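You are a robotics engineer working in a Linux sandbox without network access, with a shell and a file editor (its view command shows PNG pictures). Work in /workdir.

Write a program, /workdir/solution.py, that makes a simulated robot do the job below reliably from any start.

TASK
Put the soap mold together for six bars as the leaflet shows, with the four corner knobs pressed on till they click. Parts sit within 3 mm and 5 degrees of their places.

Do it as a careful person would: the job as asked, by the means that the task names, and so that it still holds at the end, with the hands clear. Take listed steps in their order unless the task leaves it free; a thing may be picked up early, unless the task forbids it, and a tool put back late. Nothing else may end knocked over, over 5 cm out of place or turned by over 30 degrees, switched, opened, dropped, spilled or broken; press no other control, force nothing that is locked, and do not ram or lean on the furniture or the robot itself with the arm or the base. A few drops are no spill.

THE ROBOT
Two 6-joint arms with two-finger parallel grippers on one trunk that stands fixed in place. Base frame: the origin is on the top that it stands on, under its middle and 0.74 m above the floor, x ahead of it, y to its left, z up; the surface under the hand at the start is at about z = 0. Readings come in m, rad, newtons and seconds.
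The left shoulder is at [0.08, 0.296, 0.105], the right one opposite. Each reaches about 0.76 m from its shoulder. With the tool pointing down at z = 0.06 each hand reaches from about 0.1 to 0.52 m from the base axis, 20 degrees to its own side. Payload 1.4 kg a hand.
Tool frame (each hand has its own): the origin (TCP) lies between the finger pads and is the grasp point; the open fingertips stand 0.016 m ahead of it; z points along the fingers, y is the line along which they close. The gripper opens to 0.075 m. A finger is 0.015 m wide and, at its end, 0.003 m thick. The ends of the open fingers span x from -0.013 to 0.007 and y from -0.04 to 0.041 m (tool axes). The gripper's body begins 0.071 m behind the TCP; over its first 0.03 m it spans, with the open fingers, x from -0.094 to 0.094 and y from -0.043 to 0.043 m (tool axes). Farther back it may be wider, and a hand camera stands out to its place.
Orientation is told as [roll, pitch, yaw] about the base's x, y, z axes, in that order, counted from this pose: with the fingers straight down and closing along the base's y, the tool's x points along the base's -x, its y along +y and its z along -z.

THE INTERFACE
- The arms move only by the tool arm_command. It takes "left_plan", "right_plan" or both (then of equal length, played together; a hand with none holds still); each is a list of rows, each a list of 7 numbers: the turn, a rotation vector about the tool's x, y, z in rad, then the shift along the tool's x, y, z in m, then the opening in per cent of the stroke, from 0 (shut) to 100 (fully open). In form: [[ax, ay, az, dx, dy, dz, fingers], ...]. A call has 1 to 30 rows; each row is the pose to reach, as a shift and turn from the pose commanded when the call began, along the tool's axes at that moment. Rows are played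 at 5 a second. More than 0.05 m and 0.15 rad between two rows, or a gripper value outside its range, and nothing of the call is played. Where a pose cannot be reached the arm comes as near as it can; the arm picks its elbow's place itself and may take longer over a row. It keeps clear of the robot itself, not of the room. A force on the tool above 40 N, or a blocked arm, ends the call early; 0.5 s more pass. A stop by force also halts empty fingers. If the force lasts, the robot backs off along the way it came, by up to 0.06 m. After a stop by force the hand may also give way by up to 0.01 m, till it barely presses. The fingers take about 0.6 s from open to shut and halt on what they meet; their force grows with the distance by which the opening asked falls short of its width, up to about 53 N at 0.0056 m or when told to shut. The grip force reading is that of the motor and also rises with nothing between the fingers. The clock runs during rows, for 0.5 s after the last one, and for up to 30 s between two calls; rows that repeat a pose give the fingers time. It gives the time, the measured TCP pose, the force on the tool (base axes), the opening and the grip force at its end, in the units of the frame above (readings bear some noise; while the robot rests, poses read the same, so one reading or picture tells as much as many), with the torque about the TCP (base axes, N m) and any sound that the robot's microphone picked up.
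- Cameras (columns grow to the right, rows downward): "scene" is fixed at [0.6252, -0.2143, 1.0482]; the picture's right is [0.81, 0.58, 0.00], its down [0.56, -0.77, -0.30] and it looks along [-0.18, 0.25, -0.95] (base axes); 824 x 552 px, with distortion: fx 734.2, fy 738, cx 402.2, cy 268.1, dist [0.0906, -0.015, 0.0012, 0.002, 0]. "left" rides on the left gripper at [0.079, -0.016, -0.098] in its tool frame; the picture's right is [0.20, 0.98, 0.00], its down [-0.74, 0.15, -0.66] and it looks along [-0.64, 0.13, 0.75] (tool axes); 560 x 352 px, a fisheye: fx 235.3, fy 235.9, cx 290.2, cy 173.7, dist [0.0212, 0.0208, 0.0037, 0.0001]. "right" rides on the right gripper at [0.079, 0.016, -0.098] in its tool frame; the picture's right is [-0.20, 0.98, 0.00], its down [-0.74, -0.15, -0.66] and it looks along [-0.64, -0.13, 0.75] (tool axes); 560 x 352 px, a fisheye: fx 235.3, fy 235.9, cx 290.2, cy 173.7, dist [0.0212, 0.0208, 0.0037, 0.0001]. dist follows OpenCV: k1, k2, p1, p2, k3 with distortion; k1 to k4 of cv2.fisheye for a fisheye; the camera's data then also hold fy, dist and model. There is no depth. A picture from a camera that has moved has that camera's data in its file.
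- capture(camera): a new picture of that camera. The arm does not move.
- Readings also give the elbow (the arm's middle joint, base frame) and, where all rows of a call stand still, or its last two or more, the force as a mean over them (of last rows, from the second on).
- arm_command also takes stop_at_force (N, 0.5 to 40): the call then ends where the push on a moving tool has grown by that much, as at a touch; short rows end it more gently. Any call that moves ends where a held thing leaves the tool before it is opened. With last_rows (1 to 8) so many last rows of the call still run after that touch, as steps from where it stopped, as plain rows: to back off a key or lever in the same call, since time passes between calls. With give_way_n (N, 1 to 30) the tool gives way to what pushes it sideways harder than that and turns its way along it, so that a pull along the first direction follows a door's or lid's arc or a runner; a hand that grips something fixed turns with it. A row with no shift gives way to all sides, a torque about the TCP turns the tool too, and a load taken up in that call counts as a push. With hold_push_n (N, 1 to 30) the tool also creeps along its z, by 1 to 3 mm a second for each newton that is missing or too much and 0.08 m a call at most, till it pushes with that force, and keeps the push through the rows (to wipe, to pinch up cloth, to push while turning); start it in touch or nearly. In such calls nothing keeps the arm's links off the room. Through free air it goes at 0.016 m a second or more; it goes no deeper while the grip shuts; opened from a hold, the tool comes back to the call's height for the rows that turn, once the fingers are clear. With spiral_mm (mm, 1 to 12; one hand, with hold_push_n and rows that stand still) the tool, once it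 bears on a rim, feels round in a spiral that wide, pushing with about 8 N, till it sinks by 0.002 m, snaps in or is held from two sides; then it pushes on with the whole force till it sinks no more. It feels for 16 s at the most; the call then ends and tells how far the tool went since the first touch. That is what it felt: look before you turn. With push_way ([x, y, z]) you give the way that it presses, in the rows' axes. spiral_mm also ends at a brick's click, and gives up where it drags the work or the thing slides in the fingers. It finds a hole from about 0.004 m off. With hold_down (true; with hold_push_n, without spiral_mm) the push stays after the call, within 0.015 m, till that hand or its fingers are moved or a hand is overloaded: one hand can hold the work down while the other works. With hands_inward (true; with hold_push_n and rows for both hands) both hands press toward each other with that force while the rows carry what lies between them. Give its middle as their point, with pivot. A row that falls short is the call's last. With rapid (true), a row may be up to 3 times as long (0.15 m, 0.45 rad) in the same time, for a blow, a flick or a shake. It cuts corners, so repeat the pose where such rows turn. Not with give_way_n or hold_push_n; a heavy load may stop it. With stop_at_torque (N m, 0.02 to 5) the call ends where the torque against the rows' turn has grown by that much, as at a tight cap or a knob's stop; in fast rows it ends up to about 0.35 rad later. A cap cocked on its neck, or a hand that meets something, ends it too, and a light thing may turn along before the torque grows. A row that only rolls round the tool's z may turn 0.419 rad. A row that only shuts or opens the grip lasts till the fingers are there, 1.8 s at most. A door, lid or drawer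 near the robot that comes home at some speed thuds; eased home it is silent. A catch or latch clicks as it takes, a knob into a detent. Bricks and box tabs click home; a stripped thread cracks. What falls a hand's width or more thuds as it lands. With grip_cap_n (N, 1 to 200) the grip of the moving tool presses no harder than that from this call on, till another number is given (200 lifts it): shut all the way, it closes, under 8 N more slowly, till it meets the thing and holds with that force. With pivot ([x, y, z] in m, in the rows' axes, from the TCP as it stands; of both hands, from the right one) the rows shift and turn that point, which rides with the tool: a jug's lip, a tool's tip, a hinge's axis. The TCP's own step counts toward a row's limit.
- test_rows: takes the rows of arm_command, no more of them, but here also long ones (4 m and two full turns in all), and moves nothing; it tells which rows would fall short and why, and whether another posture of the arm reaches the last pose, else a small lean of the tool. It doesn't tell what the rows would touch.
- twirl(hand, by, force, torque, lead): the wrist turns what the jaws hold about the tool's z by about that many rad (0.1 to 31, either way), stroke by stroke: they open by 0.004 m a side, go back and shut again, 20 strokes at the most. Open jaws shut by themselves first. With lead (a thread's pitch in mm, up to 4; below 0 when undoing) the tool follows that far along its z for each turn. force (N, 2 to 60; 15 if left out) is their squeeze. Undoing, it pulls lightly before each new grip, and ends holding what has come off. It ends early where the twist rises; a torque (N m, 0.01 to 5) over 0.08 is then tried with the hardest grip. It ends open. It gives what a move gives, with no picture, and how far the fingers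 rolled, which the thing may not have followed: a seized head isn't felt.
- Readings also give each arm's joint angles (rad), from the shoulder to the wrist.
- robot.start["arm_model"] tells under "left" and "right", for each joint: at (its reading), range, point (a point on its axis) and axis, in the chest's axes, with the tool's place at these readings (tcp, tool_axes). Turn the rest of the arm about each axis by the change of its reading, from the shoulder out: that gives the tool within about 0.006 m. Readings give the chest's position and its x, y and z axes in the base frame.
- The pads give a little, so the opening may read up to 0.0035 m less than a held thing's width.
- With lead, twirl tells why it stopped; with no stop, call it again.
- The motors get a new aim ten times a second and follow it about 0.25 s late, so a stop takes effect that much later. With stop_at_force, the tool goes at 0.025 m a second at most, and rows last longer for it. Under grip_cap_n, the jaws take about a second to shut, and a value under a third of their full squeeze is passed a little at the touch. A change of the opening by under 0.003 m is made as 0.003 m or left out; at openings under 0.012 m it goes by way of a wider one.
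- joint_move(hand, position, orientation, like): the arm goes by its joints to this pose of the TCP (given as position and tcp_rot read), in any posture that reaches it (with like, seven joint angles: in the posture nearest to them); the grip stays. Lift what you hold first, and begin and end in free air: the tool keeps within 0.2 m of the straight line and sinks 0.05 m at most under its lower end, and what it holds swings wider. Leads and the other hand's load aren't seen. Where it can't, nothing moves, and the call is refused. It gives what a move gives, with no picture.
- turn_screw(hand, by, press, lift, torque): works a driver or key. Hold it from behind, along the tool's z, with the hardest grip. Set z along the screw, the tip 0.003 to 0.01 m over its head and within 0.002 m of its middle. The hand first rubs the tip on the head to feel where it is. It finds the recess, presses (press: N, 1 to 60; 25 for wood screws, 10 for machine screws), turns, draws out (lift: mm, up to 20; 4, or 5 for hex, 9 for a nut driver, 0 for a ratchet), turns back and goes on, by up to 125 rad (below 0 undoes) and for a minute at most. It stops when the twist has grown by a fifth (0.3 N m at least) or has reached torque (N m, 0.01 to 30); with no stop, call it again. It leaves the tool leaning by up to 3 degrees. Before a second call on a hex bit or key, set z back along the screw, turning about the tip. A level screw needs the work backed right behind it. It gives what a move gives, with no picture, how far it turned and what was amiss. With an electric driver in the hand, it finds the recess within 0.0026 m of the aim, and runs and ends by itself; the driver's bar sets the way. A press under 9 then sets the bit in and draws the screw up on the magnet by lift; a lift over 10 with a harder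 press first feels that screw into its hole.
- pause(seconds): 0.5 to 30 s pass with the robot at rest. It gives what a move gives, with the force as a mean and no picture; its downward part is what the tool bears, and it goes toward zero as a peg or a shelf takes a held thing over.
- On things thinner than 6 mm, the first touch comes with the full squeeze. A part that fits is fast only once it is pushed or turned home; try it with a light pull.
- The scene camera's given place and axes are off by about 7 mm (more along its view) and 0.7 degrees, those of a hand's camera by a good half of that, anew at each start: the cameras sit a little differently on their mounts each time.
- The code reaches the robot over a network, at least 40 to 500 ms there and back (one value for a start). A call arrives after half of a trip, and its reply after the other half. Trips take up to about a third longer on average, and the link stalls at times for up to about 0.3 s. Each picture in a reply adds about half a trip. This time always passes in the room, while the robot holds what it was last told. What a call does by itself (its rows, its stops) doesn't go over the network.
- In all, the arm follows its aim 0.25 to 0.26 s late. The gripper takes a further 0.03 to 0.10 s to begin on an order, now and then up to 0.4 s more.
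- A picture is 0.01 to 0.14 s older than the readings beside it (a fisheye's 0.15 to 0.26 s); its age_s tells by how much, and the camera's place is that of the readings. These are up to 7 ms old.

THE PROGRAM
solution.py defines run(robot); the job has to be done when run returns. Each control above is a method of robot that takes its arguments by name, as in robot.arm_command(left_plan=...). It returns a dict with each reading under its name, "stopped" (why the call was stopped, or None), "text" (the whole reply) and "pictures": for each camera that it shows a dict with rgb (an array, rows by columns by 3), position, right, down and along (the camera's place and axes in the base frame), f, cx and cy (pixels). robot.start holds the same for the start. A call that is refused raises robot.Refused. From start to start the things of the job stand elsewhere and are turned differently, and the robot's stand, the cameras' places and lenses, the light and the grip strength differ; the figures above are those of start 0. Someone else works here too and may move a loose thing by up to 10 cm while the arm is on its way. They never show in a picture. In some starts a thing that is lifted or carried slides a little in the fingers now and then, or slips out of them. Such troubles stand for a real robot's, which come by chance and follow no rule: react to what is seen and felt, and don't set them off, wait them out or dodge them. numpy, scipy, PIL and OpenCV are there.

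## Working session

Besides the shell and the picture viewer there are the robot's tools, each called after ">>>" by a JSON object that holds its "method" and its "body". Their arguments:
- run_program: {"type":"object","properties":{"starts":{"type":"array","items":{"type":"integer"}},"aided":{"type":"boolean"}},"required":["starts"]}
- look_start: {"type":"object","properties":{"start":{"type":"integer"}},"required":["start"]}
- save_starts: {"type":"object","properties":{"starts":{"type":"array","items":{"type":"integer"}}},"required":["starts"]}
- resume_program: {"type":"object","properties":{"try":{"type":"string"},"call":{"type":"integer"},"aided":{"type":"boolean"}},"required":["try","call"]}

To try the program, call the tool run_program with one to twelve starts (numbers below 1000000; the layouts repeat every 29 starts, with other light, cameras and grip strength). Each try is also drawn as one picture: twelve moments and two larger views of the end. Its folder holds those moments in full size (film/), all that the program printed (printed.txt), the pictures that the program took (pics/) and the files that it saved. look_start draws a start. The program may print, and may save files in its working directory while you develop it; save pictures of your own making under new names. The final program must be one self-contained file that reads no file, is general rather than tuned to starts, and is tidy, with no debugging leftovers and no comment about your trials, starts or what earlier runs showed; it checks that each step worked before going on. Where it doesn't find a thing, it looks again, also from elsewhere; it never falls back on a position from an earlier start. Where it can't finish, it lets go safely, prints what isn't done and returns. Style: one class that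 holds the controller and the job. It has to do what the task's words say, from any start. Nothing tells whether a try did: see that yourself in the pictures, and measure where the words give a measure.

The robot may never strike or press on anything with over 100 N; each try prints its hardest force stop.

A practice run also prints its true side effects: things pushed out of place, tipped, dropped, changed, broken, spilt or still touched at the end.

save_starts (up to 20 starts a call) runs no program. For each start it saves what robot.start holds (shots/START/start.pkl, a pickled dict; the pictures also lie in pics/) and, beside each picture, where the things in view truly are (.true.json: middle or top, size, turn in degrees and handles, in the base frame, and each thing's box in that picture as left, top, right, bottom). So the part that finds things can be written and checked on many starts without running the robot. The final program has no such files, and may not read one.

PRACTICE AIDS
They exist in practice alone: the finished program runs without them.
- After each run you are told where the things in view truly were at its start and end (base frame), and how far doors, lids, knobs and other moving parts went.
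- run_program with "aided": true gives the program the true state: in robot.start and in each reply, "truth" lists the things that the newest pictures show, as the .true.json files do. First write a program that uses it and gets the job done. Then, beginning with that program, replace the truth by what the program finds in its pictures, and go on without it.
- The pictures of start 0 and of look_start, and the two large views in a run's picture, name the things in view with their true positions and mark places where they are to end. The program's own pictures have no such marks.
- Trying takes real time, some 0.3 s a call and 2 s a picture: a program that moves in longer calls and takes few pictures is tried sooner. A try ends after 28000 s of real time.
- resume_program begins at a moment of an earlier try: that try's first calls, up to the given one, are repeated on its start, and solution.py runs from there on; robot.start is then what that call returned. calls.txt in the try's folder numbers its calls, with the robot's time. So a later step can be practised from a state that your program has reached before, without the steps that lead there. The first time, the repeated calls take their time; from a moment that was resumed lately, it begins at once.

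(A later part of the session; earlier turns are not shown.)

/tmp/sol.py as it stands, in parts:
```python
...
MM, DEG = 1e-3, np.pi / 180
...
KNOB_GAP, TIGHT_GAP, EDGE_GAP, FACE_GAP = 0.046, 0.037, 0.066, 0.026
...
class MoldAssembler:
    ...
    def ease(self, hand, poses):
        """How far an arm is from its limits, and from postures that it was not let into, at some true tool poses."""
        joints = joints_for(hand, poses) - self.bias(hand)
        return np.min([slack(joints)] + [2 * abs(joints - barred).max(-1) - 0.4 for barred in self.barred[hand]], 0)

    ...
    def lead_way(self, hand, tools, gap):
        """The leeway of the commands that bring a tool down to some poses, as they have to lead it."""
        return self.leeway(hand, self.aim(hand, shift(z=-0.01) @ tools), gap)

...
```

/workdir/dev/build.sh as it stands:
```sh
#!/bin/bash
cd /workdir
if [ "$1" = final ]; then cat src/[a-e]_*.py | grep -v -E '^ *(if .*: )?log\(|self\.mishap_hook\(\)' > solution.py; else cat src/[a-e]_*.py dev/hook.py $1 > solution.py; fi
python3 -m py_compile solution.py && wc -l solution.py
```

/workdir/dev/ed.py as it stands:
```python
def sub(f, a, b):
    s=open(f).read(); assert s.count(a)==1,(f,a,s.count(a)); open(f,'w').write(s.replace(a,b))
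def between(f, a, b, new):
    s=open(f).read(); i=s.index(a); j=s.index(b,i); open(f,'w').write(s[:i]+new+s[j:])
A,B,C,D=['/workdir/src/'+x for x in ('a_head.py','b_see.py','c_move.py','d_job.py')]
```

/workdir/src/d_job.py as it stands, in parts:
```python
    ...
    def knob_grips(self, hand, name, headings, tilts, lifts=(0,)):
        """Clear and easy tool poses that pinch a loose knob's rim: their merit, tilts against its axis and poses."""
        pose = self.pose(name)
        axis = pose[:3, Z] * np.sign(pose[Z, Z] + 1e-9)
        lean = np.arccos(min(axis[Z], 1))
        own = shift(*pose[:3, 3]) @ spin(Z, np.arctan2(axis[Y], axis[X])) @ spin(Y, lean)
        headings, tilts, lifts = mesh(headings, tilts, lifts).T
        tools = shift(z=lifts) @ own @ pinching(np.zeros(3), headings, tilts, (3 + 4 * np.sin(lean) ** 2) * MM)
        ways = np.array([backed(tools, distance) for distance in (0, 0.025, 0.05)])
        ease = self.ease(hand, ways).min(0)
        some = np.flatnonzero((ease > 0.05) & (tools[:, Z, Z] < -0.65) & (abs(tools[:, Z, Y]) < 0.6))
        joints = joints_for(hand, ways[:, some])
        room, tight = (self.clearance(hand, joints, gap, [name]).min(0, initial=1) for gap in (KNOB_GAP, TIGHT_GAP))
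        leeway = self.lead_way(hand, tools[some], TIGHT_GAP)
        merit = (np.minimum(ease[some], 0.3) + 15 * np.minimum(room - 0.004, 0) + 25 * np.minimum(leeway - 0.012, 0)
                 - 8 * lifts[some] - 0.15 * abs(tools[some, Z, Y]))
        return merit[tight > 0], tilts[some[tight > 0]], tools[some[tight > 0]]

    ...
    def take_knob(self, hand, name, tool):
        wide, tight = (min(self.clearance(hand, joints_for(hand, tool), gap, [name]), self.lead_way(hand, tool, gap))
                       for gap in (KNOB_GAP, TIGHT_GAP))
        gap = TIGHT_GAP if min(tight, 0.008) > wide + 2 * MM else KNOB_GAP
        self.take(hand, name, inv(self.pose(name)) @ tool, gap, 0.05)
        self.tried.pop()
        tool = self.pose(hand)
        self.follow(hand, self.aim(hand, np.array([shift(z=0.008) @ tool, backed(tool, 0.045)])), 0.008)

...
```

```bash
cd /workdir/dev && python3 - <<'EOF'
from ed import *
sub(D,"""        leeway = self.lead_way(hand, tools[some], TIGHT_GAP)
        merit = (np.minimum(ease[some], 0.3) + 15 * np.minimum(room - 0.004, 0) + 25 * np.minimum(leeway - 0.012, 0)
""","""        room, leeway = np.maximum(room, tight - MM), self.lead_way(hand, tools[some], TIGHT_GAP)
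        merit = (np.minimum(ease[some], 0.3) + 25 * np.minimum(room - 0.004, 0) + 25 * np.minimum(leeway - 0.012, 0)
""")
sub(D,"gap = TIGHT_GAP if min(tight, 0.008) > wide + 2 * MM else KNOB_GAP","gap = TIGHT_GAP if min(tight, 0.007) > wide + MM else KNOB_GAP")
EOF
export OMP_NUM_THREADS=1 OPENBLAS_NUM_THREADS=1; time python3 k11.py 20 | awk '{print}' | cut -c1-150
```

```text
021_start10 338 [0.099 0.002 0.015] 0.87 relay right room [2.6, 1.8] lead 19 ease 0.74 tilt 25 depth 12.1
021_start10 388 [0.347 0.189 0.015] 0.91 relay left room [2.1, 2.6] lead 102 ease 0.71 tilt 25 depth 12.3
021_start10 405 [0.256 0.077 0.019] 1.0 direct right room [3.8, 3.8] lead 126 ease 0.71 tilt 25 depth 13.0
021_start12 343 [0.119 0.09  0.018] 1.0 direct right room [1.4, 1.9] lead 14 ease 0.66 tilt 15 depth 13.0
021_start12 376 [0.098 0.178 0.008] 1.0 relay left room [-0.7, 0.4] lead 5 ease 0.31 tilt 30 depth 15.6
021_start21 300 [0.117 0.023 0.016] 0.85 relay left room [9.6, 10.8] lead 17 ease 0.69 tilt 26 depth 17.3
021_start21 417 [0.116 0.223 0.008] 1.0 relay left room [4.0, 3.1] lead 8 ease 0.42 tilt 20 depth 15.8
021_start24 415 [0.1   0.175 0.015] 0.85 relay left room [3.1, 4.9] lead 10 ease 0.42 tilt 25 depth 14.6
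021_start25 351 [0.434 0.602 0.015] 0.85 relay left room [2.3, 2.0] lead 158 ease 0.51 tilt 21 depth 11.9
021_start28 399 [0.36  0.125 0.015] 0.82 relay left room [3.9, 5.5] lead 140 ease 0.83 tilt 29 depth 14.3
021_start28 454 [0.165 0.222 0.015] 0.86 relay right room [6.8, 6.9] lead 13 ease 0.42 tilt 29 depth 17.2
021_start28 472 [0.165 0.221 0.015] 0.86 relay right room [2.1, 2.1] lead 18 ease 0.4 tilt 29 depth 11.9
021_start3 321 [0.096 0.079 0.015] 0.88 relay left room [7.5, 7.3] lead 14 ease 0.55 tilt 19 depth 15.0
021_start3 409 [0.09  0.16  0.009] 1.0 relay left room [0.9, 0.9] lead 13 ease 0.56 tilt 0 depth 19.0
021_start7 306 [0.361 0.005 0.009] 1.0 direct right room [0.9, 4.1] lead 157 ease 0.58 tilt 15 depth 13.0
021_start7 396 [0.129 0.219 0.015] 0.9 relay right room [-1.6, 1.1] lead 2 ease 0.39 tilt 41 depth 12.2
024_start120 353 [0.351 0.08  0.015] 0.82 relay left room [5.5, 6.7] lead 149 ease 0.82 tilt 25 depth 14.4
024_start120 403 [0.106 0.159 0.015] 0.84 relay right room [1.8, 3.3] lead 13 ease 0.66 tilt 23 depth 11.8
024_start120 454 [0.354 0.177 0.015] 0.89 relay left room [7.3, 6.5] lead 141 ease 0.61 tilt 11 depth 15.1
024_start122 347 [0.104 0.033 0.016] 0.85 relay right room [5.6, 5.4] lead 11 ease 0.59 tilt 9 depth 17.8
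024_start122 364 [0.242 0.08  0.019] 1.0 direct right room [4.1, 4.1] lead 94 ease 0.58 tilt 15 depth 13.0
024_start122 402 [0.35  0.219 0.015] 0.08 relay left room [1.7, 5.2] lead 157 ease 0.34 tilt 15 depth 9.0
024_start123 302 [0.362 0.006 0.009] 1.0 direct right room [2.9, 4.2] lead 157 ease 0.58 tilt 15 depth 13.0
024_start123 393 [0.129 0.219 0.015] 0.83 relay right room [-0.9, 1.8] lead 4 ease 0.41 tilt 40 depth 11.7
024_start126 340 [0.345 0.191 0.015] 0.9 relay left room [3.8, 5.0] lead 143 ease 0.51 tilt 15 depth 12.3
024_start126 417 [0.131 0.224 0.015] 0.81 relay right room [0.8, 3.9] lead 6 ease 0.44 tilt 39 depth 11.7
024_start136 414 [0.358 0.084 0.009] 1.0 direct right room [2.4, 3.9] lead 123 ease 0.47 tilt 20 depth 13.0
024_start137 412 [0.106 0.02  0.014] 0.89 relay left room [3.0, 3.2] lead 19 ease 0.67 tilt 29 depth 12.2
024_start137 463 [0.119 0.22  0.015] 0.86 relay left room [2.3, 3.1] lead 6 ease 0.36 tilt 33 depth 11.9
024_start143 328 [0.092 0.103 0.015] 0.84 relay right room [2.5, 3.8] lead 16 ease 0.76 tilt 19 depth 11.8
024_start143 443 [0.198 0.225 0.014] 0.9 relay left room [9.6, 9.6] lead 34 ease 0.48 tilt 26 depth 17.6
028_start123 395 [0.13  0.218 0.016] 0.83 relay right room [0.1, 2.7] lead 5 ease 0.42 tilt 40 depth 11.8
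029_start122 391 [0.104 0.033 0.016] 0.85 relay right room [9.1, 8.7] lead 12 ease 0.44 tilt 19 depth 17.6
029_start122 455 [0.35  0.219 0.014] 0.08 relay left room [2.9, 3.5] lead 155 ease 0.45 tilt 9 depth 9.0
031_start290 390 [0.12  0.113 0.018] 1.0 direct right room [3.2, 3.2] lead 42 ease 0.58 tilt 15 depth 13.0
031_start290 424 [0.356 0.142 0.015] 0.85 relay left room [2.8, 3.7] lead 129 ease 0.86 tilt 26 depth 11.9
031_start293 390 [0.089 0.162 0.008] 1.0 relay left room [1.0, 0.9] lead 10 ease 0.56 tilt 0 depth 19.0
031_start293 439 [0.089 0.082 0.015] 0.86 relay right room [8.3, 8.4] lead 20 ease 0.32 tilt 21 depth 17.6
031_start299 440 [0.355 0.147 0.014] 0.92 relay left room [7.1, 7.1] lead 147 ease 0.58 tilt 12 depth 15.3
031_start301 422 [0.092 0.109 0.015] 0.89 relay right room [5.5, 6.8] lead 24 ease 0.77 tilt 24 depth 14.9
031_start302 369 [0.119 0.091 0.019] 1.0 direct right room [-1.4, 2.9] lead 54 ease 0.65 tilt 15 depth 13.0
031_start302 395 [0.099 0.18  0.009] 1.0 relay left room [0.6, 0.6] lead 2 ease 0.46 tilt 0 depth 19.0
031_start303 309 [ 0.343 -0.033  0.014] 0.0 relay right room [2.8, 3.4] lead 153 ease 0.27 tilt 12 depth 9.0
031_start303 391 [0.093 0.081 0.015] 0.06 relay left room [2.6, 4.2] lead 14 ease 0.43 tilt 39 depth 13.7
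031_start303 416 [0.118 0.185 0.019] 1.0 direct right room [3.2, 3.2] lead 8 ease 0.49 tilt 30 depth 13.0
031_start304 422 [0.348 0.052 0.014] 0.89 relay right room [10.0, 9.7] lead 159 ease 0.43 tilt 14 depth 18.0
031_start304 502 [0.099 0.002 0.015] 0.87 relay left room [7.0, 6.1] lead 21 ease 0.59 tilt 34 depth 14.5
031_start306 344 [0.346 0.019 0.015] 0.08 relay left room [5.7, 5.7] lead 158 ease 0.51 tilt 16 depth 14.8
real	0m35.252s
user	0m32.751s
sys	0m2.495s
```

```bash
cd /workdir && dev/build.sh && cp -r src /tmp/src_032
```

```text
2283 solution.py
```

>>> {"method": "run_program", "body": {"starts": [322,331,332,326,340,343,336,337,338,341,342,344]}}

```text
start 322: the program ran to its end; ended at 1031 s after 513 calls; force stops 0; side effects: none; picture: runs/032_start322/film.png
truly, at the start (base frame, m): soap mold base middle [0.486, 0.03, 0.042], turned -173.0 degrees; long mold wall middle [0.78, 0.02, 0.035], turned 12.0 degrees; short mold wall middle [0.153, 0.138, 0.035], turned 90.0 degrees; cross divider middle [0.257, 0.138, 0.045], turned 90.0 degrees; long mold wall middle [0.765, 0.088, 0.035], turned 12.0 degrees; short mold wall middle [0.205, 0.138, 0.035], turned 90.0 degrees; cross divider middle [0.309, 0.138, 0.045], turned 90.0 degrees; long divider middle [0.751, 0.157, 0.035], turned 12.0 degrees; corner knob middle [0.094, 0.158, 0.009], turned 162.0 degrees; corner knob middle [0.101, 0.077, 0.014], turned -115.0 degrees; corner knob middle [0.122, 0.009, 0.019], turned -9.0 degrees; corner knob middle [0.309, 0.028, 0.019], turned 0.0 degrees; soap mold leaflet middle [0.521, 0.348, 0.133], turned 0.0 degrees; parts board middle [0.225, 0.093, 0.012], turned 0.0 degrees; parts board middle [0.766, 0.084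, 0.012], turned 12.0 degrees
truly, at the end (base frame, m): soap mold base middle [0.426, -0.188, 0.042], turned 146.0 degrees; long mold wall middle [0.394, -0.234, 0.047], turned -34.0 degrees; short mold wall middle [0.351, -0.137, 0.047], turned 56.0 degrees; cross divider middle [0.402, -0.171, 0.057], turned 56.0 degrees; long mold wall middle [0.458, -0.141, 0.047], turned -34.0 degrees; short mold wall middle [0.501, -0.239, 0.047], turned 56.0 degrees; cross divider middle [0.45, -0.205, 0.057], turned 56.0 degrees; long divider middle [0.426, -0.188, 0.047], turned -34.0 degrees; corner knob middle [0.532, -0.191, 0.081], turned -157.0 degrees; corner knob middle [0.383, -0.091, 0.081], turned -178.0 degrees; corner knob middle [0.32, -0.184, 0.081], turned -58.0 degrees; corner knob middle [0.47, -0.285, 0.081], turned -58.0 degrees; parts board middle [0.224, 0.093, 0.012], turned 0.0 degrees; soap mold leaflet middle [0.521, 0.348, 0.133], turned 0.0 degrees
The mold is put together.

start 331: the program ran to its end; ended at 772 s after 431 calls; force stops 0; side effects: none; picture: runs/032_start331/film.png
truly, at the start (base frame, m): soap mold base middle [0.485, -0.003, 0.042], turned 120.0 degrees; long mold wall middle [0.785, 0.03, 0.035], turned 3.0 degrees; short mold wall middle [0.153, 0.138, 0.035], turned 90.0 degrees; cross divider middle [0.257, 0.138, 0.045], turned 90.0 degrees; long mold wall middle [0.781, 0.1, 0.035], turned 3.0 degrees; short mold wall middle [0.205, 0.138, 0.035], turned 90.0 degrees; cross divider middle [0.309, 0.138, 0.045], turned 90.0 degrees; long divider middle [0.777, 0.17, 0.035], turned 3.0 degrees; corner knob middle [0.118, 0.088, 0.019], turned 108.0 degrees; corner knob middle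 [0.205, 0.058, 0.019], turned -160.0 degrees; corner knob middle [0.095, 0.176, 0.009], turned 26.0 degrees; corner knob middle [0.309, 0.028, 0.019], turned 0.0 degrees; soap mold leaflet middle [0.502, 0.343, 0.133], turned -3.0 degrees; parts board middle [0.225, 0.093, 0.012], turned 0.0 degrees; parts board middle [0.781, 0.095, 0.012], turned 3.0 degrees
truly, at the end (base frame, m): soap mold base middle [0.441, -0.2, 0.042], turned 120.0 degrees; long mold wall middle [0.489, -0.171, 0.047], turned -60.0 degrees; short mold wall middle [0.396, -0.121, 0.047], turned 30.0 degrees; cross divider middle [0.426, -0.174, 0.057], turned 30.0 degrees; long mold wall middle [0.391, -0.227, 0.047], turned -60.0 degrees; short mold wall middle [0.485, -0.278, 0.047], turned 30.0 degrees; cross divider middle [0.454, -0.225, 0.057], turned 30.0 degrees; long divider middle [0.44, -0.199, 0.047], turned -60.0 degrees; corner knob middle [0.444, -0.094, 0.081], turned 59.0 degrees; corner knob middle [0.347, -0.15, 0.081], turned 156.0 degrees; corner knob middle [0.534, -0.25, 0.081], turned 22.0 degrees; corner knob middle [0.437, -0.306, 0.081], turned -58.0 degrees; soap mold leaflet middle [0.502, 0.343, 0.133], turned -3.0 degrees; parts board middle [0.223, 0.093, 0.012], turned 0.0 degrees
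The mold is put together.

start 332: the program ran to its end; ended at 987 s after 499 calls; force stops 0; side effects: none; picture: runs/032_start332/film.png
truly, at the start (base frame, m): soap mold base middle [0.48, 0.008, 0.042], turned -106.0 degrees; long mold wall middle [0.758, 0.029, 0.035], turned 9.0 degrees; short mold wall middle [0.153, 0.138, 0.035], turned 90.0 degrees; cross divider middle [0.257, 0.138, 0.045], turned 90.0 degrees; long mold wall middle [0.747, 0.098, 0.035], turned 9.0 degrees; short mold wall middle [0.205, 0.138, 0.035], turned 90.0 degrees; cross divider middle [0.309, 0.138, 0.045], turned 90.0 degrees; long divider middle [0.736, 0.167, 0.035], turned 9.0 degrees; corner knob middle [0.117, 0.181, 0.019], turned -150.0 degrees; corner knob middle [0.249, 0.036, 0.019], turned 72.0 degrees; corner knob middle [0.09, 0.079, 0.014], turned -87.0 degrees; corner knob middle [0.348, -0.007, 0.015], turned 71.0 degrees; soap mold leaflet middle [0.5, 0.343, 0.133], turned 0.0 degrees; parts board middle [0.225, 0.093, 0.012], turned 0.0 degrees; parts board middle [0.748, 0.093, 0.012], turned 9.0 degrees
truly, at the end (base frame, m): soap mold base middle [0.418, -0.174, 0.042], turned -34.0 degrees; long mold wall middle [0.386, -0.22, 0.047], turned -34.0 degrees; short mold wall middle [0.343, -0.122, 0.047], turned 56.0 degrees; cross divider middle [0.393, -0.157, 0.057], turned 56.0 degrees; long mold wall middle [0.449, -0.126, 0.047], turned -34.0 degrees; short mold wall middle [0.492, -0.224, 0.047], turned 56.0 degrees; cross divider middle [0.441, -0.191, 0.057], turned 56.0 degrees; long divider middle [0.417, -0.174, 0.047], turned -34.0 degrees; corner knob middle [0.524, -0.178, 0.081], turned 83.0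 degrees; corner knob middle [0.375, -0.077, 0.081], turned 28.0 degrees; corner knob middle [0.461, -0.27, 0.081], turned 85.0 degrees; corner knob middle [0.312, -0.169, 0.081], turned -9.0 degrees; soap mold leaflet middle [0.5, 0.343, 0.133], turned 0.0 degrees; parts board middle [0.223, 0.095, 0.012], turned 0.0 degrees
The mold is put together.

start 326: the program ran to its end; ended at 948 s after 447 calls; force stops 0; side effects: none; picture: runs/032_start326/film.png
truly, at the start (base frame, m): soap mold base middle [0.503, 0.014, 0.042], turned -4.0 degrees; long mold wall middle [0.78, 0.034, 0.035], turned 1.0 degrees; short mold wall middle [0.144, 0.133, 0.035], turned 89.0 degrees; cross divider middle [0.248, 0.131, 0.045], turned 89.0 degrees; long mold wall middle [0.779, 0.104, 0.035], turned 1.0 degrees; short mold wall middle [0.196, 0.132, 0.035], turned 89.0 degrees; cross divider middle [0.3, 0.129, 0.045], turned 89.0 degrees; long divider middle [0.779, 0.174, 0.035], turned 1.0 degrees; corner knob middle [0.105, 0.07, 0.019], turned 153.0 degrees; corner knob middle [0.217, 0.028, 0.019], turned -48.0 degrees; corner knob middle [0.121, 0.22, 0.014], turned 178.0 degrees; corner knob middle [0.35, 0.002, 0.009], turned 22.0 degrees; soap mold leaflet middle [0.487, 0.348, 0.133], turned 1.0 degrees; parts board middle [0.215, 0.086, 0.012], turned -1.0 degrees; parts board middle [0.78, 0.099, 0.012], turned 1.0 degrees
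truly, at the end (base frame, m): soap mold base middle [0.468, -0.178, 0.042], turned -65.0 degrees; long mold wall middle [0.519, -0.155, 0.047], turned -66.0 degrees; short mold wall middle [0.43, -0.096, 0.047], turned 25.0 degrees; cross divider middle [0.456, -0.152, 0.057], turned 24.0 degrees; long mold wall middle [0.416, -0.201, 0.047], turned -65.0 degrees; short mold wall middle [0.505, -0.26, 0.047], turned 25.0 degrees; cross divider middle [0.479, -0.205, 0.057], turned 25.0 degrees; long divider middle [0.467, -0.178, 0.047], turned -65.0 degrees; corner knob middle [0.454, -0.283, 0.081], turned 60.0 degrees; corner knob middle [0.481, -0.073, 0.081], turned -85.0 degrees; corner knob middle [0.556, -0.236, 0.081], turned -12.0 degrees; corner knob middle [0.379, -0.119, 0.081], turned 3.0 degrees; soap mold leaflet middle [0.487, 0.348, 0.133], turned 1.0 degrees; parts board middle [0.214, 0.086, 0.012], turned -1.0 degrees
The mold is put together.

start 340: the program ran to its end; ended at 1008 s after 492 calls; force stops 0; side effects: none; picture: runs/032_start340/film.png
truly, at the start (base frame, m): soap mold base middle [0.503, 0.062, 0.042], turned 57.0 degrees; long mold wall middle [0.762, 0.024, 0.035], turned -8.0 degrees; short mold wall middle [0.17, 0.137, 0.035], turned 92.0 degrees; cross divider middle [0.274, 0.14, 0.045], turned 92.0 degrees; long mold wall middle [0.772, 0.093, 0.035], turned -8.0 degrees; short mold wall middle [0.222, 0.138, 0.035], turned 92.0 degrees; cross divider middle [0.326, 0.142, 0.045], turned 92.0 degrees; long divider middle [0.781, 0.162, 0.035], turned -8.0 degrees; corner knob middle [0.218, 0.045, 0.019], turned -80.0 degrees; corner knob middle [0.118, 0.215, 0.014], turned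 -67.0 degrees; corner knob middle [0.123, 0.016, 0.015], turned 121.0 degrees; corner knob middle [0.33, 0.032, 0.019], turned 2.0 degrees; parts board middle [0.243, 0.094, 0.012], turned 2.0 degrees; soap mold leaflet middle [0.489, 0.341, 0.133], turned 0.0 degrees
truly, at the end (base frame, m): soap mold base middle [0.442, -0.159, 0.042], turned 110.0 degrees; long mold wall middle [0.495, -0.141, 0.047], turned -70.0 degrees; short mold wall middle [0.474, -0.244, 0.047], turned 20.0 degrees; cross divider middle [0.452, -0.187, 0.057], turned 20.0 degrees; long mold wall middle [0.389, -0.179, 0.047], turned -70.0 degrees; short mold wall middle [0.412, -0.074, 0.047], turned 20.0 degrees; cross divider middle [0.433, -0.133, 0.057], turned 20.0 degrees; long divider middle [0.443, -0.16, 0.047], turned -70.0 degrees; corner knob middle [0.42, -0.263, 0.081], turned -144.0 degrees; corner knob middle [0.464, -0.056, 0.081], turned 77.0 degrees; corner knob middle [0.526, -0.225, 0.081], turned -139.0 degrees; corner knob middle [0.359, -0.094, 0.081], turned -14.0 degrees; soap mold leaflet middle [0.489, 0.341, 0.133], turned 0.0 degrees; parts board middle [0.239, 0.089, 0.012], turned -1.0 degrees
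The mold is put together.

start 343: the program ran to its end; ended at 951 s after 467 calls; force stops 0; side effects: none; picture: runs/032_start343/film.png
truly, at the start (base frame, m): soap mold base middle [0.497, 0.051, 0.042], turned -14.0 degrees; long mold wall middle [0.781, 0.019, 0.035], turned -1.0 degrees; short mold wall middle [0.153, 0.138, 0.035], turned 90.0 degrees; cross divider middle [0.257, 0.138, 0.045], turned 90.0 degrees; long mold wall middle [0.783, 0.089, 0.035], turned -1.0 degrees; short mold wall middle [0.205, 0.138, 0.035], turned 90.0 degrees; cross divider middle [0.309, 0.138, 0.045], turned 90.0 degrees; long divider middle [0.784, 0.159, 0.035], turned -1.0 degrees; corner knob middle [0.121, 0.023, 0.019], turned 162.0 degrees; corner knob middle [0.101, 0.171, 0.014], turned -155.0 degrees; corner knob middle [0.285, 0.041, 0.019], turned 0.0 degrees; corner knob middle [0.329, -0.011, 0.019], turned -119.0 degrees; soap mold leaflet middle [0.524, 0.344, 0.133], turned -2.0 degrees; parts board middle [0.225, 0.093, 0.012], turned 0.0 degrees; parts board middle [0.783, 0.084, 0.012], turned -1.0 degrees
truly, at the end (base frame, m): soap mold base middle [0.392, -0.198, 0.042], turned -32.0 degrees; long mold wall middle [0.361, -0.245, 0.047], turned -32.0 degrees; short mold wall middle [0.316, -0.149, 0.047], turned 58.0 degrees; cross divider middle [0.367, -0.182, 0.057], turned 57.0 degrees; long mold wall middle [0.422, -0.15, 0.047], turned -32.0 degrees; short mold wall middle [0.468, -0.247, 0.047], turned 58.0 degrees; cross divider middle [0.415, -0.213, 0.057], turned 57.0 degrees; long divider middle [0.391, -0.198, 0.047], turned -33.0 degrees; corner knob middle [0.286, -0.197, 0.081], turned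 115.0 degrees; corner knob middle [0.498, -0.199, 0.081], turned 66.0 degrees; corner knob middle [0.438, -0.293, 0.081], turned -55.0 degrees; corner knob middle [0.346, -0.102, 0.081], turned -149.0 degrees; parts board middle [0.221, 0.093, 0.012], turned -1.0 degrees; soap mold leaflet middle [0.524, 0.344, 0.133], turned -2.0 degrees
The mold is put together.

start 336: the program ran to its end; ended at 872 s after 477 calls; force stops 0; side effects: none; picture: runs/032_start336/film.png
truly, at the start (base frame, m): soap mold base middle [0.503, 0.065, 0.042], turned 90.0 degrees; long mold wall middle [0.743, 0.039, 0.035], turned -2.0 degrees; short mold wall middle [0.152, 0.113, 0.035], turned 95.0 degrees; cross divider middle [0.255, 0.123, 0.045], turned 95.0 degrees; long mold wall middle [0.745, 0.109, 0.035], turned -2.0 degrees; short mold wall middle [0.203, 0.118, 0.035], turned 95.0 degrees; cross divider middle [0.307, 0.128, 0.045], turned 95.0 degrees; long divider middle [0.748, 0.179, 0.035], turned -2.0 degrees; corner knob middle [0.1, 0.117, 0.015], turned 163.0 degrees; corner knob middle [0.128, 0.003, 0.019], turned -27.0 degrees; corner knob middle [0.321, 0.02, 0.019], turned -88.0 degrees; corner knob middle [0.361, 0.12, 0.014], turned 107.0 degrees; soap mold leaflet middle [0.497, 0.347, 0.133], turned 0.0 degrees; parts board middle [0.227, 0.075, 0.012], turned 5.0 degrees; parts board middle [0.745, 0.104, 0.012], turned -2.0 degrees
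truly, at the end (base frame, m): soap mold base middle [0.428, -0.207, 0.042], turned 126.0 degrees; long mold wall middle [0.473, -0.174, 0.047], turned -54.0 degrees; short mold wall middle [0.375, -0.134, 0.047], turned 36.0 degrees; cross divider middle [0.411, -0.184, 0.057], turned 36.0 degrees; long mold wall middle [0.382, -0.24, 0.047], turned -54.0 degrees; short mold wall middle [0.481, -0.281, 0.047], turned 36.0 degrees; cross divider middle [0.444, -0.231, 0.057], turned 36.0 degrees; long divider middle [0.428, -0.207, 0.047], turned -55.0 degrees; corner knob middle [0.435, -0.313, 0.081], turned -82.0 degrees; corner knob middle [0.331, -0.166, 0.081], turned -88.0 degrees; corner knob middle [0.422, -0.101, 0.081], turned -126.0 degrees; corner knob middle [0.526, -0.248, 0.081], turned 68.0 degrees; soap mold leaflet middle [0.497, 0.347, 0.133], turned 0.0 degrees; parts board middle [0.212, 0.067, 0.012], turned -2.0 degrees
The mold is put together.

start 337: the program ran to its end; ended at 1623 s after 804 calls; force stops 0; side effects: none; picture: runs/032_start337/film.png
truly, at the start (base frame, m): soap mold base middle [0.505, 0.035, 0.042], turned -111.0 degrees; long mold wall middle [0.786, 0.028, 0.035], turned -2.0 degrees; short mold wall middle [0.153, 0.138, 0.035], turned 90.0 degrees; cross divider middle [0.257, 0.138, 0.045], turned 90.0 degrees; long mold wall middle [0.788, 0.098, 0.035], turned -2.0 degrees; short mold wall middle [0.205, 0.138, 0.035], turned 90.0 degrees; cross divider middle [0.309, 0.138, 0.045], turned 90.0 degrees; long divider middle [0.79, 0.168, 0.035], turned -2.0 degrees; corner knob middle [0.101, 0.082, 0.015], turned 26.0 degrees; corner knob middle [0.202, 0.058, 0.019],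 turned -100.0 degrees; corner knob middle [0.171, 0.221, 0.015], turned -104.0 degrees; corner knob middle [0.257, 0.037, 0.019], turned -171.0 degrees; soap mold leaflet middle [0.584, 0.343, 0.133], turned 1.0 degrees; parts board middle [0.225, 0.093, 0.012], turned 0.0 degrees; parts board middle [0.788, 0.093, 0.012], turned -2.0 degrees
truly, at the end (base frame, m): soap mold base middle [0.394, -0.196, 0.042], turned -62.0 degrees; long mold wall middle [0.444, -0.17, 0.047], turned -62.0 degrees; short mold wall middle [0.351, -0.116, 0.047], turned 28.0 degrees; cross divider middle [0.408, -0.222, 0.057], turned 28.0 degrees; long mold wall middle [0.344, -0.223, 0.047], turned -62.0 degrees; short mold wall middle [0.437, -0.275, 0.047], turned 29.0 degrees; cross divider middle [0.381, -0.171, 0.057], turned 28.0 degrees; long divider middle [0.394, -0.196, 0.047], turned -62.0 degrees; corner knob middle [0.302, -0.143, 0.081], turned 68.0 degrees; corner knob middle [0.401, -0.09, 0.081], turned -150.0 degrees; corner knob middle [0.388, -0.302, 0.081], turned 4.0 degrees; corner knob middle [0.486, -0.248, 0.081], turned 127.0 degrees; parts board middle [0.205, 0.083, 0.012], turned -8.0 degrees; soap mold leaflet middle [0.584, 0.343, 0.133], turned 1.0 degrees
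The mold is put together.

start 338: the program ran to its end; ended at 948 s after 490 calls; force stops 1, the hardest at 40 N; side effects: none; picture: runs/032_start338/film.png
truly, at the start (base frame, m): soap mold base middle [0.505, 0.094, 0.042], turned 170.0 degrees; long mold wall middle [0.795, 0.041, 0.035], turned 1.0 degrees; short mold wall middle [0.153, 0.138, 0.035], turned 90.0 degrees; cross divider middle [0.257, 0.138, 0.045], turned 90.0 degrees; long mold wall middle [0.794, 0.111, 0.035], turned 1.0 degrees; short mold wall middle [0.205, 0.138, 0.035], turned 90.0 degrees; cross divider middle [0.309, 0.138, 0.045], turned 90.0 degrees; long divider middle [0.793, 0.181, 0.035], turned 1.0 degrees; corner knob middle [0.134, 0.056, 0.019], turned -69.0 degrees; corner knob middle [0.35, 0.208, 0.014], turned 14.0 degrees; corner knob middle [0.22, 0.023, 0.019], turned -90.0 degrees; corner knob middle [0.309, 0.028, 0.019], turned 0.0 degrees; soap mold leaflet middle [0.529, 0.347, 0.133], turned 0.0 degrees; parts board middle [0.225, 0.093, 0.012], turned 0.0 degrees; parts board middle [0.794, 0.106, 0.012], turned 1.0 degrees
truly, at the end (base frame, m): soap mold base middle [0.425, -0.151, 0.042], turned 143.0 degrees; long mold wall middle [0.391, -0.196, 0.047], turned -37.0 degrees; short mold wall middle [0.353, -0.097, 0.047], turned 53.0 degrees; cross divider middle [0.403, -0.134, 0.057], turned 53.0 degrees; long mold wall middle [0.459, -0.106, 0.047], turned -37.0 degrees; short mold wall middle [0.497, -0.206, 0.047], turned 53.0 degrees; cross divider middle [0.448, -0.169, 0.057], turned 53.0 degrees; long divider middle [0.425, -0.152, 0.047], turned -37.0 degrees; corner knob middle [0.32, -0.142, 0.081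], turned -130.0 degrees; corner knob middle [0.531, -0.161, 0.081], turned -168.0 degrees; corner knob middle [0.463, -0.25, 0.081], turned -143.0 degrees; corner knob middle [0.388, -0.052, 0.081], turned -14.0 degrees; parts board middle [0.224, 0.093, 0.012], turned 0.0 degrees; soap mold leaflet middle [0.529, 0.347, 0.133], turned 0.0 degrees
The mold is put together.

start 341: the program ran to its end; ended at 839 s after 394 calls; force stops 0; side effects: none; picture: runs/032_start341/film.png
truly, at the start (base frame, m): soap mold base middle [0.331, 0.217, 0.042], turned 20.0 degrees; long mold wall middle [0.335, -0.107, 0.035], turned -90.0 degrees; short mold wall middle [0.438, 0.547, 0.035], turned 0.0 degrees; cross divider middle [0.438, 0.443, 0.045], turned 0.0 degrees; long mold wall middle [0.405, -0.107, 0.035], turned -90.0 degrees; short mold wall middle [0.438, 0.495, 0.035], turned 0.0 degrees; cross divider middle [0.438, 0.391, 0.045], turned 0.0 degrees; long divider middle [0.475, -0.106, 0.035], turned -90.0 degrees; corner knob middle [0.379, 0.585, 0.019], turned -70.0 degrees; corner knob middle [0.295, 0.614, 0.014], turned 176.0 degrees; corner knob middle [0.352, 0.506, 0.019], turned 71.0 degrees; corner knob middle [0.31, 0.367, 0.019], turned -13.0 degrees; teal washcloth middle [0.355, -0.28, 0.023], its own corners [[0.35, -0.289, 0.003], [0.463, -0.302, 0.005], [0.404, -0.333, 0.036], [0.226, -0.307, 0.003]], 26% lying open; parts board middle [0.4, -0.107, 0.012], turned -90.0 degrees; parts board middle [0.393, 0.475, 0.012], turned -90.0 degrees
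truly, at the end (base frame, m): soap mold base middle [0.331, 0.217, 0.042], turned 20.0 degrees; long mold wall middle [0.35, 0.165, 0.047], turned 20.0 degrees; short mold wall middle [0.247, 0.187, 0.047], turned -70.0 degrees; cross divider middle [0.304, 0.207, 0.057], turned -70.0 degrees; long mold wall middle [0.312, 0.27, 0.047], turned 20.0 degrees; short mold wall middle [0.416, 0.247, 0.047], turned -70.0 degrees; cross divider middle [0.359, 0.228, 0.057], turned -70.0 degrees; long divider middle [0.331, 0.217, 0.047], turned 20.0 degrees; corner knob middle [0.418, 0.085, 0.009], turned -92.0 degrees; corner knob middle [0.397, 0.3, 0.081], turned 105.0 degrees; corner knob middle [0.435, 0.195, 0.081], turned 22.0 degrees; corner knob middle [0.265, 0.134, 0.081], turned -73.0 degrees; teal washcloth middle [0.355, -0.28, 0.023], its own corners [[0.35, -0.289, 0.003], [0.463, -0.302, 0.005], [0.404, -0.333, 0.036], [0.226, -0.307, 0.003]], 26% lying open; parts board middle [0.393, 0.475, 0.012], turned -90.0 degrees; parts board middle [0.398, -0.107, 0.012], turned -90.0 degrees
Gave up, as there is no way to bring the base within reach. Not done: a knob is not in place.

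start 342: the program ran to its end; ended at 849 s after 445 calls; force stops 0; side effects: none; picture: runs/032_start342/film.png
truly, at the start (base frame, m): soap mold base middle [0.492, 0.102, 0.042], turned -13.0 degrees; long mold wall middle [0.762, 0.028, 0.035], turned 5.0 degrees; short mold wall middle [0.153, 0.138, 0.035], turned 90.0 degrees; cross divider middle [0.257, 0.138, 0.045], turned 90.0 degrees; long mold wall middle [0.756, 0.097, 0.035], turned 5.0 degrees; short mold wall middle [0.205, 0.138, 0.035], turned 90.0 degrees; cross divider middle [0.309, 0.138, 0.045], turned 90.0 degrees; long divider middle [0.75, 0.167, 0.035], turned 5.0 degrees; corner knob middle [0.13, 0.003, 0.019], turned 109.0 degrees; corner knob middle [0.205, 0.028, 0.019], turned 0.0 degrees; corner knob middle [0.113, 0.085, 0.019], turned 24.0 degrees; corner knob middle [0.309, 0.028, 0.019], turned 0.0 degrees; soap mold leaflet middle [0.501, 0.345, 0.133], turned -1.0 degrees; parts board middle [0.225, 0.093, 0.012], turned 0.0 degrees; parts board middle [0.756, 0.092, 0.012], turned 5.0 degrees
truly, at the end (base frame, m): soap mold base middle [0.385, -0.194, 0.042], turned -72.0 degrees; long mold wall middle [0.439, -0.178, 0.047], turned -72.0 degrees; short mold wall middle [0.411, -0.281, 0.047], turned 18.0 degrees; cross divider middle [0.376, -0.166, 0.057], turned 18.0 degrees; long mold wall middle [0.331, -0.211, 0.047], turned -72.0 degrees; short mold wall middle [0.358, -0.107, 0.047], turned 18.0 degrees; cross divider middle [0.393, -0.223, 0.057], turned 17.0 degrees; long divider middle [0.385, -0.195, 0.047], turned -73.0 degrees; corner knob middle [0.358, -0.297, 0.081], turned 35.0 degrees; corner knob middle [0.465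, -0.263, 0.081], turned -63.0 degrees; corner knob middle [0.304, -0.125, 0.081], turned -27.0 degrees; corner knob middle [0.411, -0.091, 0.081], turned -22.0 degrees; soap mold leaflet middle [0.501, 0.345, 0.133], turned -1.0 degrees; parts board middle [0.225, 0.093, 0.012], turned 0.0 degrees
The mold is put together.

start 344: the program ran to its end; ended at 731 s after 386 calls; force stops 0; side effects: none; picture: runs/032_start344/film.png
truly, at the start (base frame, m): soap mold base middle [0.423, 0.22, 0.042], turned -92.0 degrees; long mold wall middle [0.332, -0.087, 0.035], turned -87.0 degrees; short mold wall middle [0.438, 0.547, 0.035], turned 0.0 degrees; cross divider middle [0.438, 0.443, 0.045], turned 0.0 degrees; long mold wall middle [0.402, -0.084, 0.035], turned -87.0 degrees; short mold wall middle [0.438, 0.495, 0.035], turned 0.0 degrees; cross divider middle [0.438, 0.391, 0.045], turned 0.0 degrees; long divider middle [0.472, -0.081, 0.035], turned -87.0 degrees; corner knob middle [0.437, 0.598, 0.015], turned -63.0 degrees; corner knob middle [0.337, 0.535, 0.019], turned -29.0 degrees; corner knob middle [0.328, 0.443, 0.019], turned -90.0 degrees; corner knob middle [0.328, 0.391, 0.019], turned -90.0 degrees; teal washcloth middle [0.355, -0.28, 0.023], its own corners [[0.35, -0.289, 0.003], [0.463, -0.302, 0.005], [0.404, -0.333, 0.036], [0.226, -0.307, 0.003]], 26% lying open; parts board middle [0.397, -0.084, 0.012], turned -87.0 degrees; parts board middle [0.393, 0.475, 0.012], turned -90.0 degrees
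truly, at the end (base frame, m): soap mold base middle [0.382, 0.194, 0.042], turned -66.0 degrees; long mold wall middle [0.33, 0.172, 0.047], turned -66.0 degrees; short mold wall middle [0.346, 0.277, 0.047], turned 24.0 degrees; cross divider middle [0.371, 0.221, 0.057], turned 24.0 degrees; long mold wall middle [0.433, 0.217, 0.047], turned -66.0 degrees; short mold wall middle [0.419, 0.112, 0.047], turned 24.0 degrees; cross divider middle [0.394, 0.168, 0.057], turned 24.0 degrees; long divider middle [0.382, 0.195, 0.047], turned -66.0 degrees; corner knob middle [0.469, 0.134, 0.081], turned -143.0 degrees; corner knob middle [0.397, 0.299, 0.081], turned -75.0 degrees; corner knob middle [0.294, 0.254, 0.081], turned -119.0 degrees; corner knob middle [0.367, 0.089, 0.081], turned -139.0 degrees; teal washcloth middle [0.355, -0.28, 0.023], its own corners [[0.35, -0.289, 0.003], [0.463, -0.302, 0.005], [0.404, -0.333, 0.036], [0.226, -0.307, 0.003]], 26% lying open; parts board middle [0.393, 0.474, 0.012], turned -90.0 degrees; parts board middle [0.396, -0.084, 0.012], turned -87.0 degrees
The mold is put together.
```

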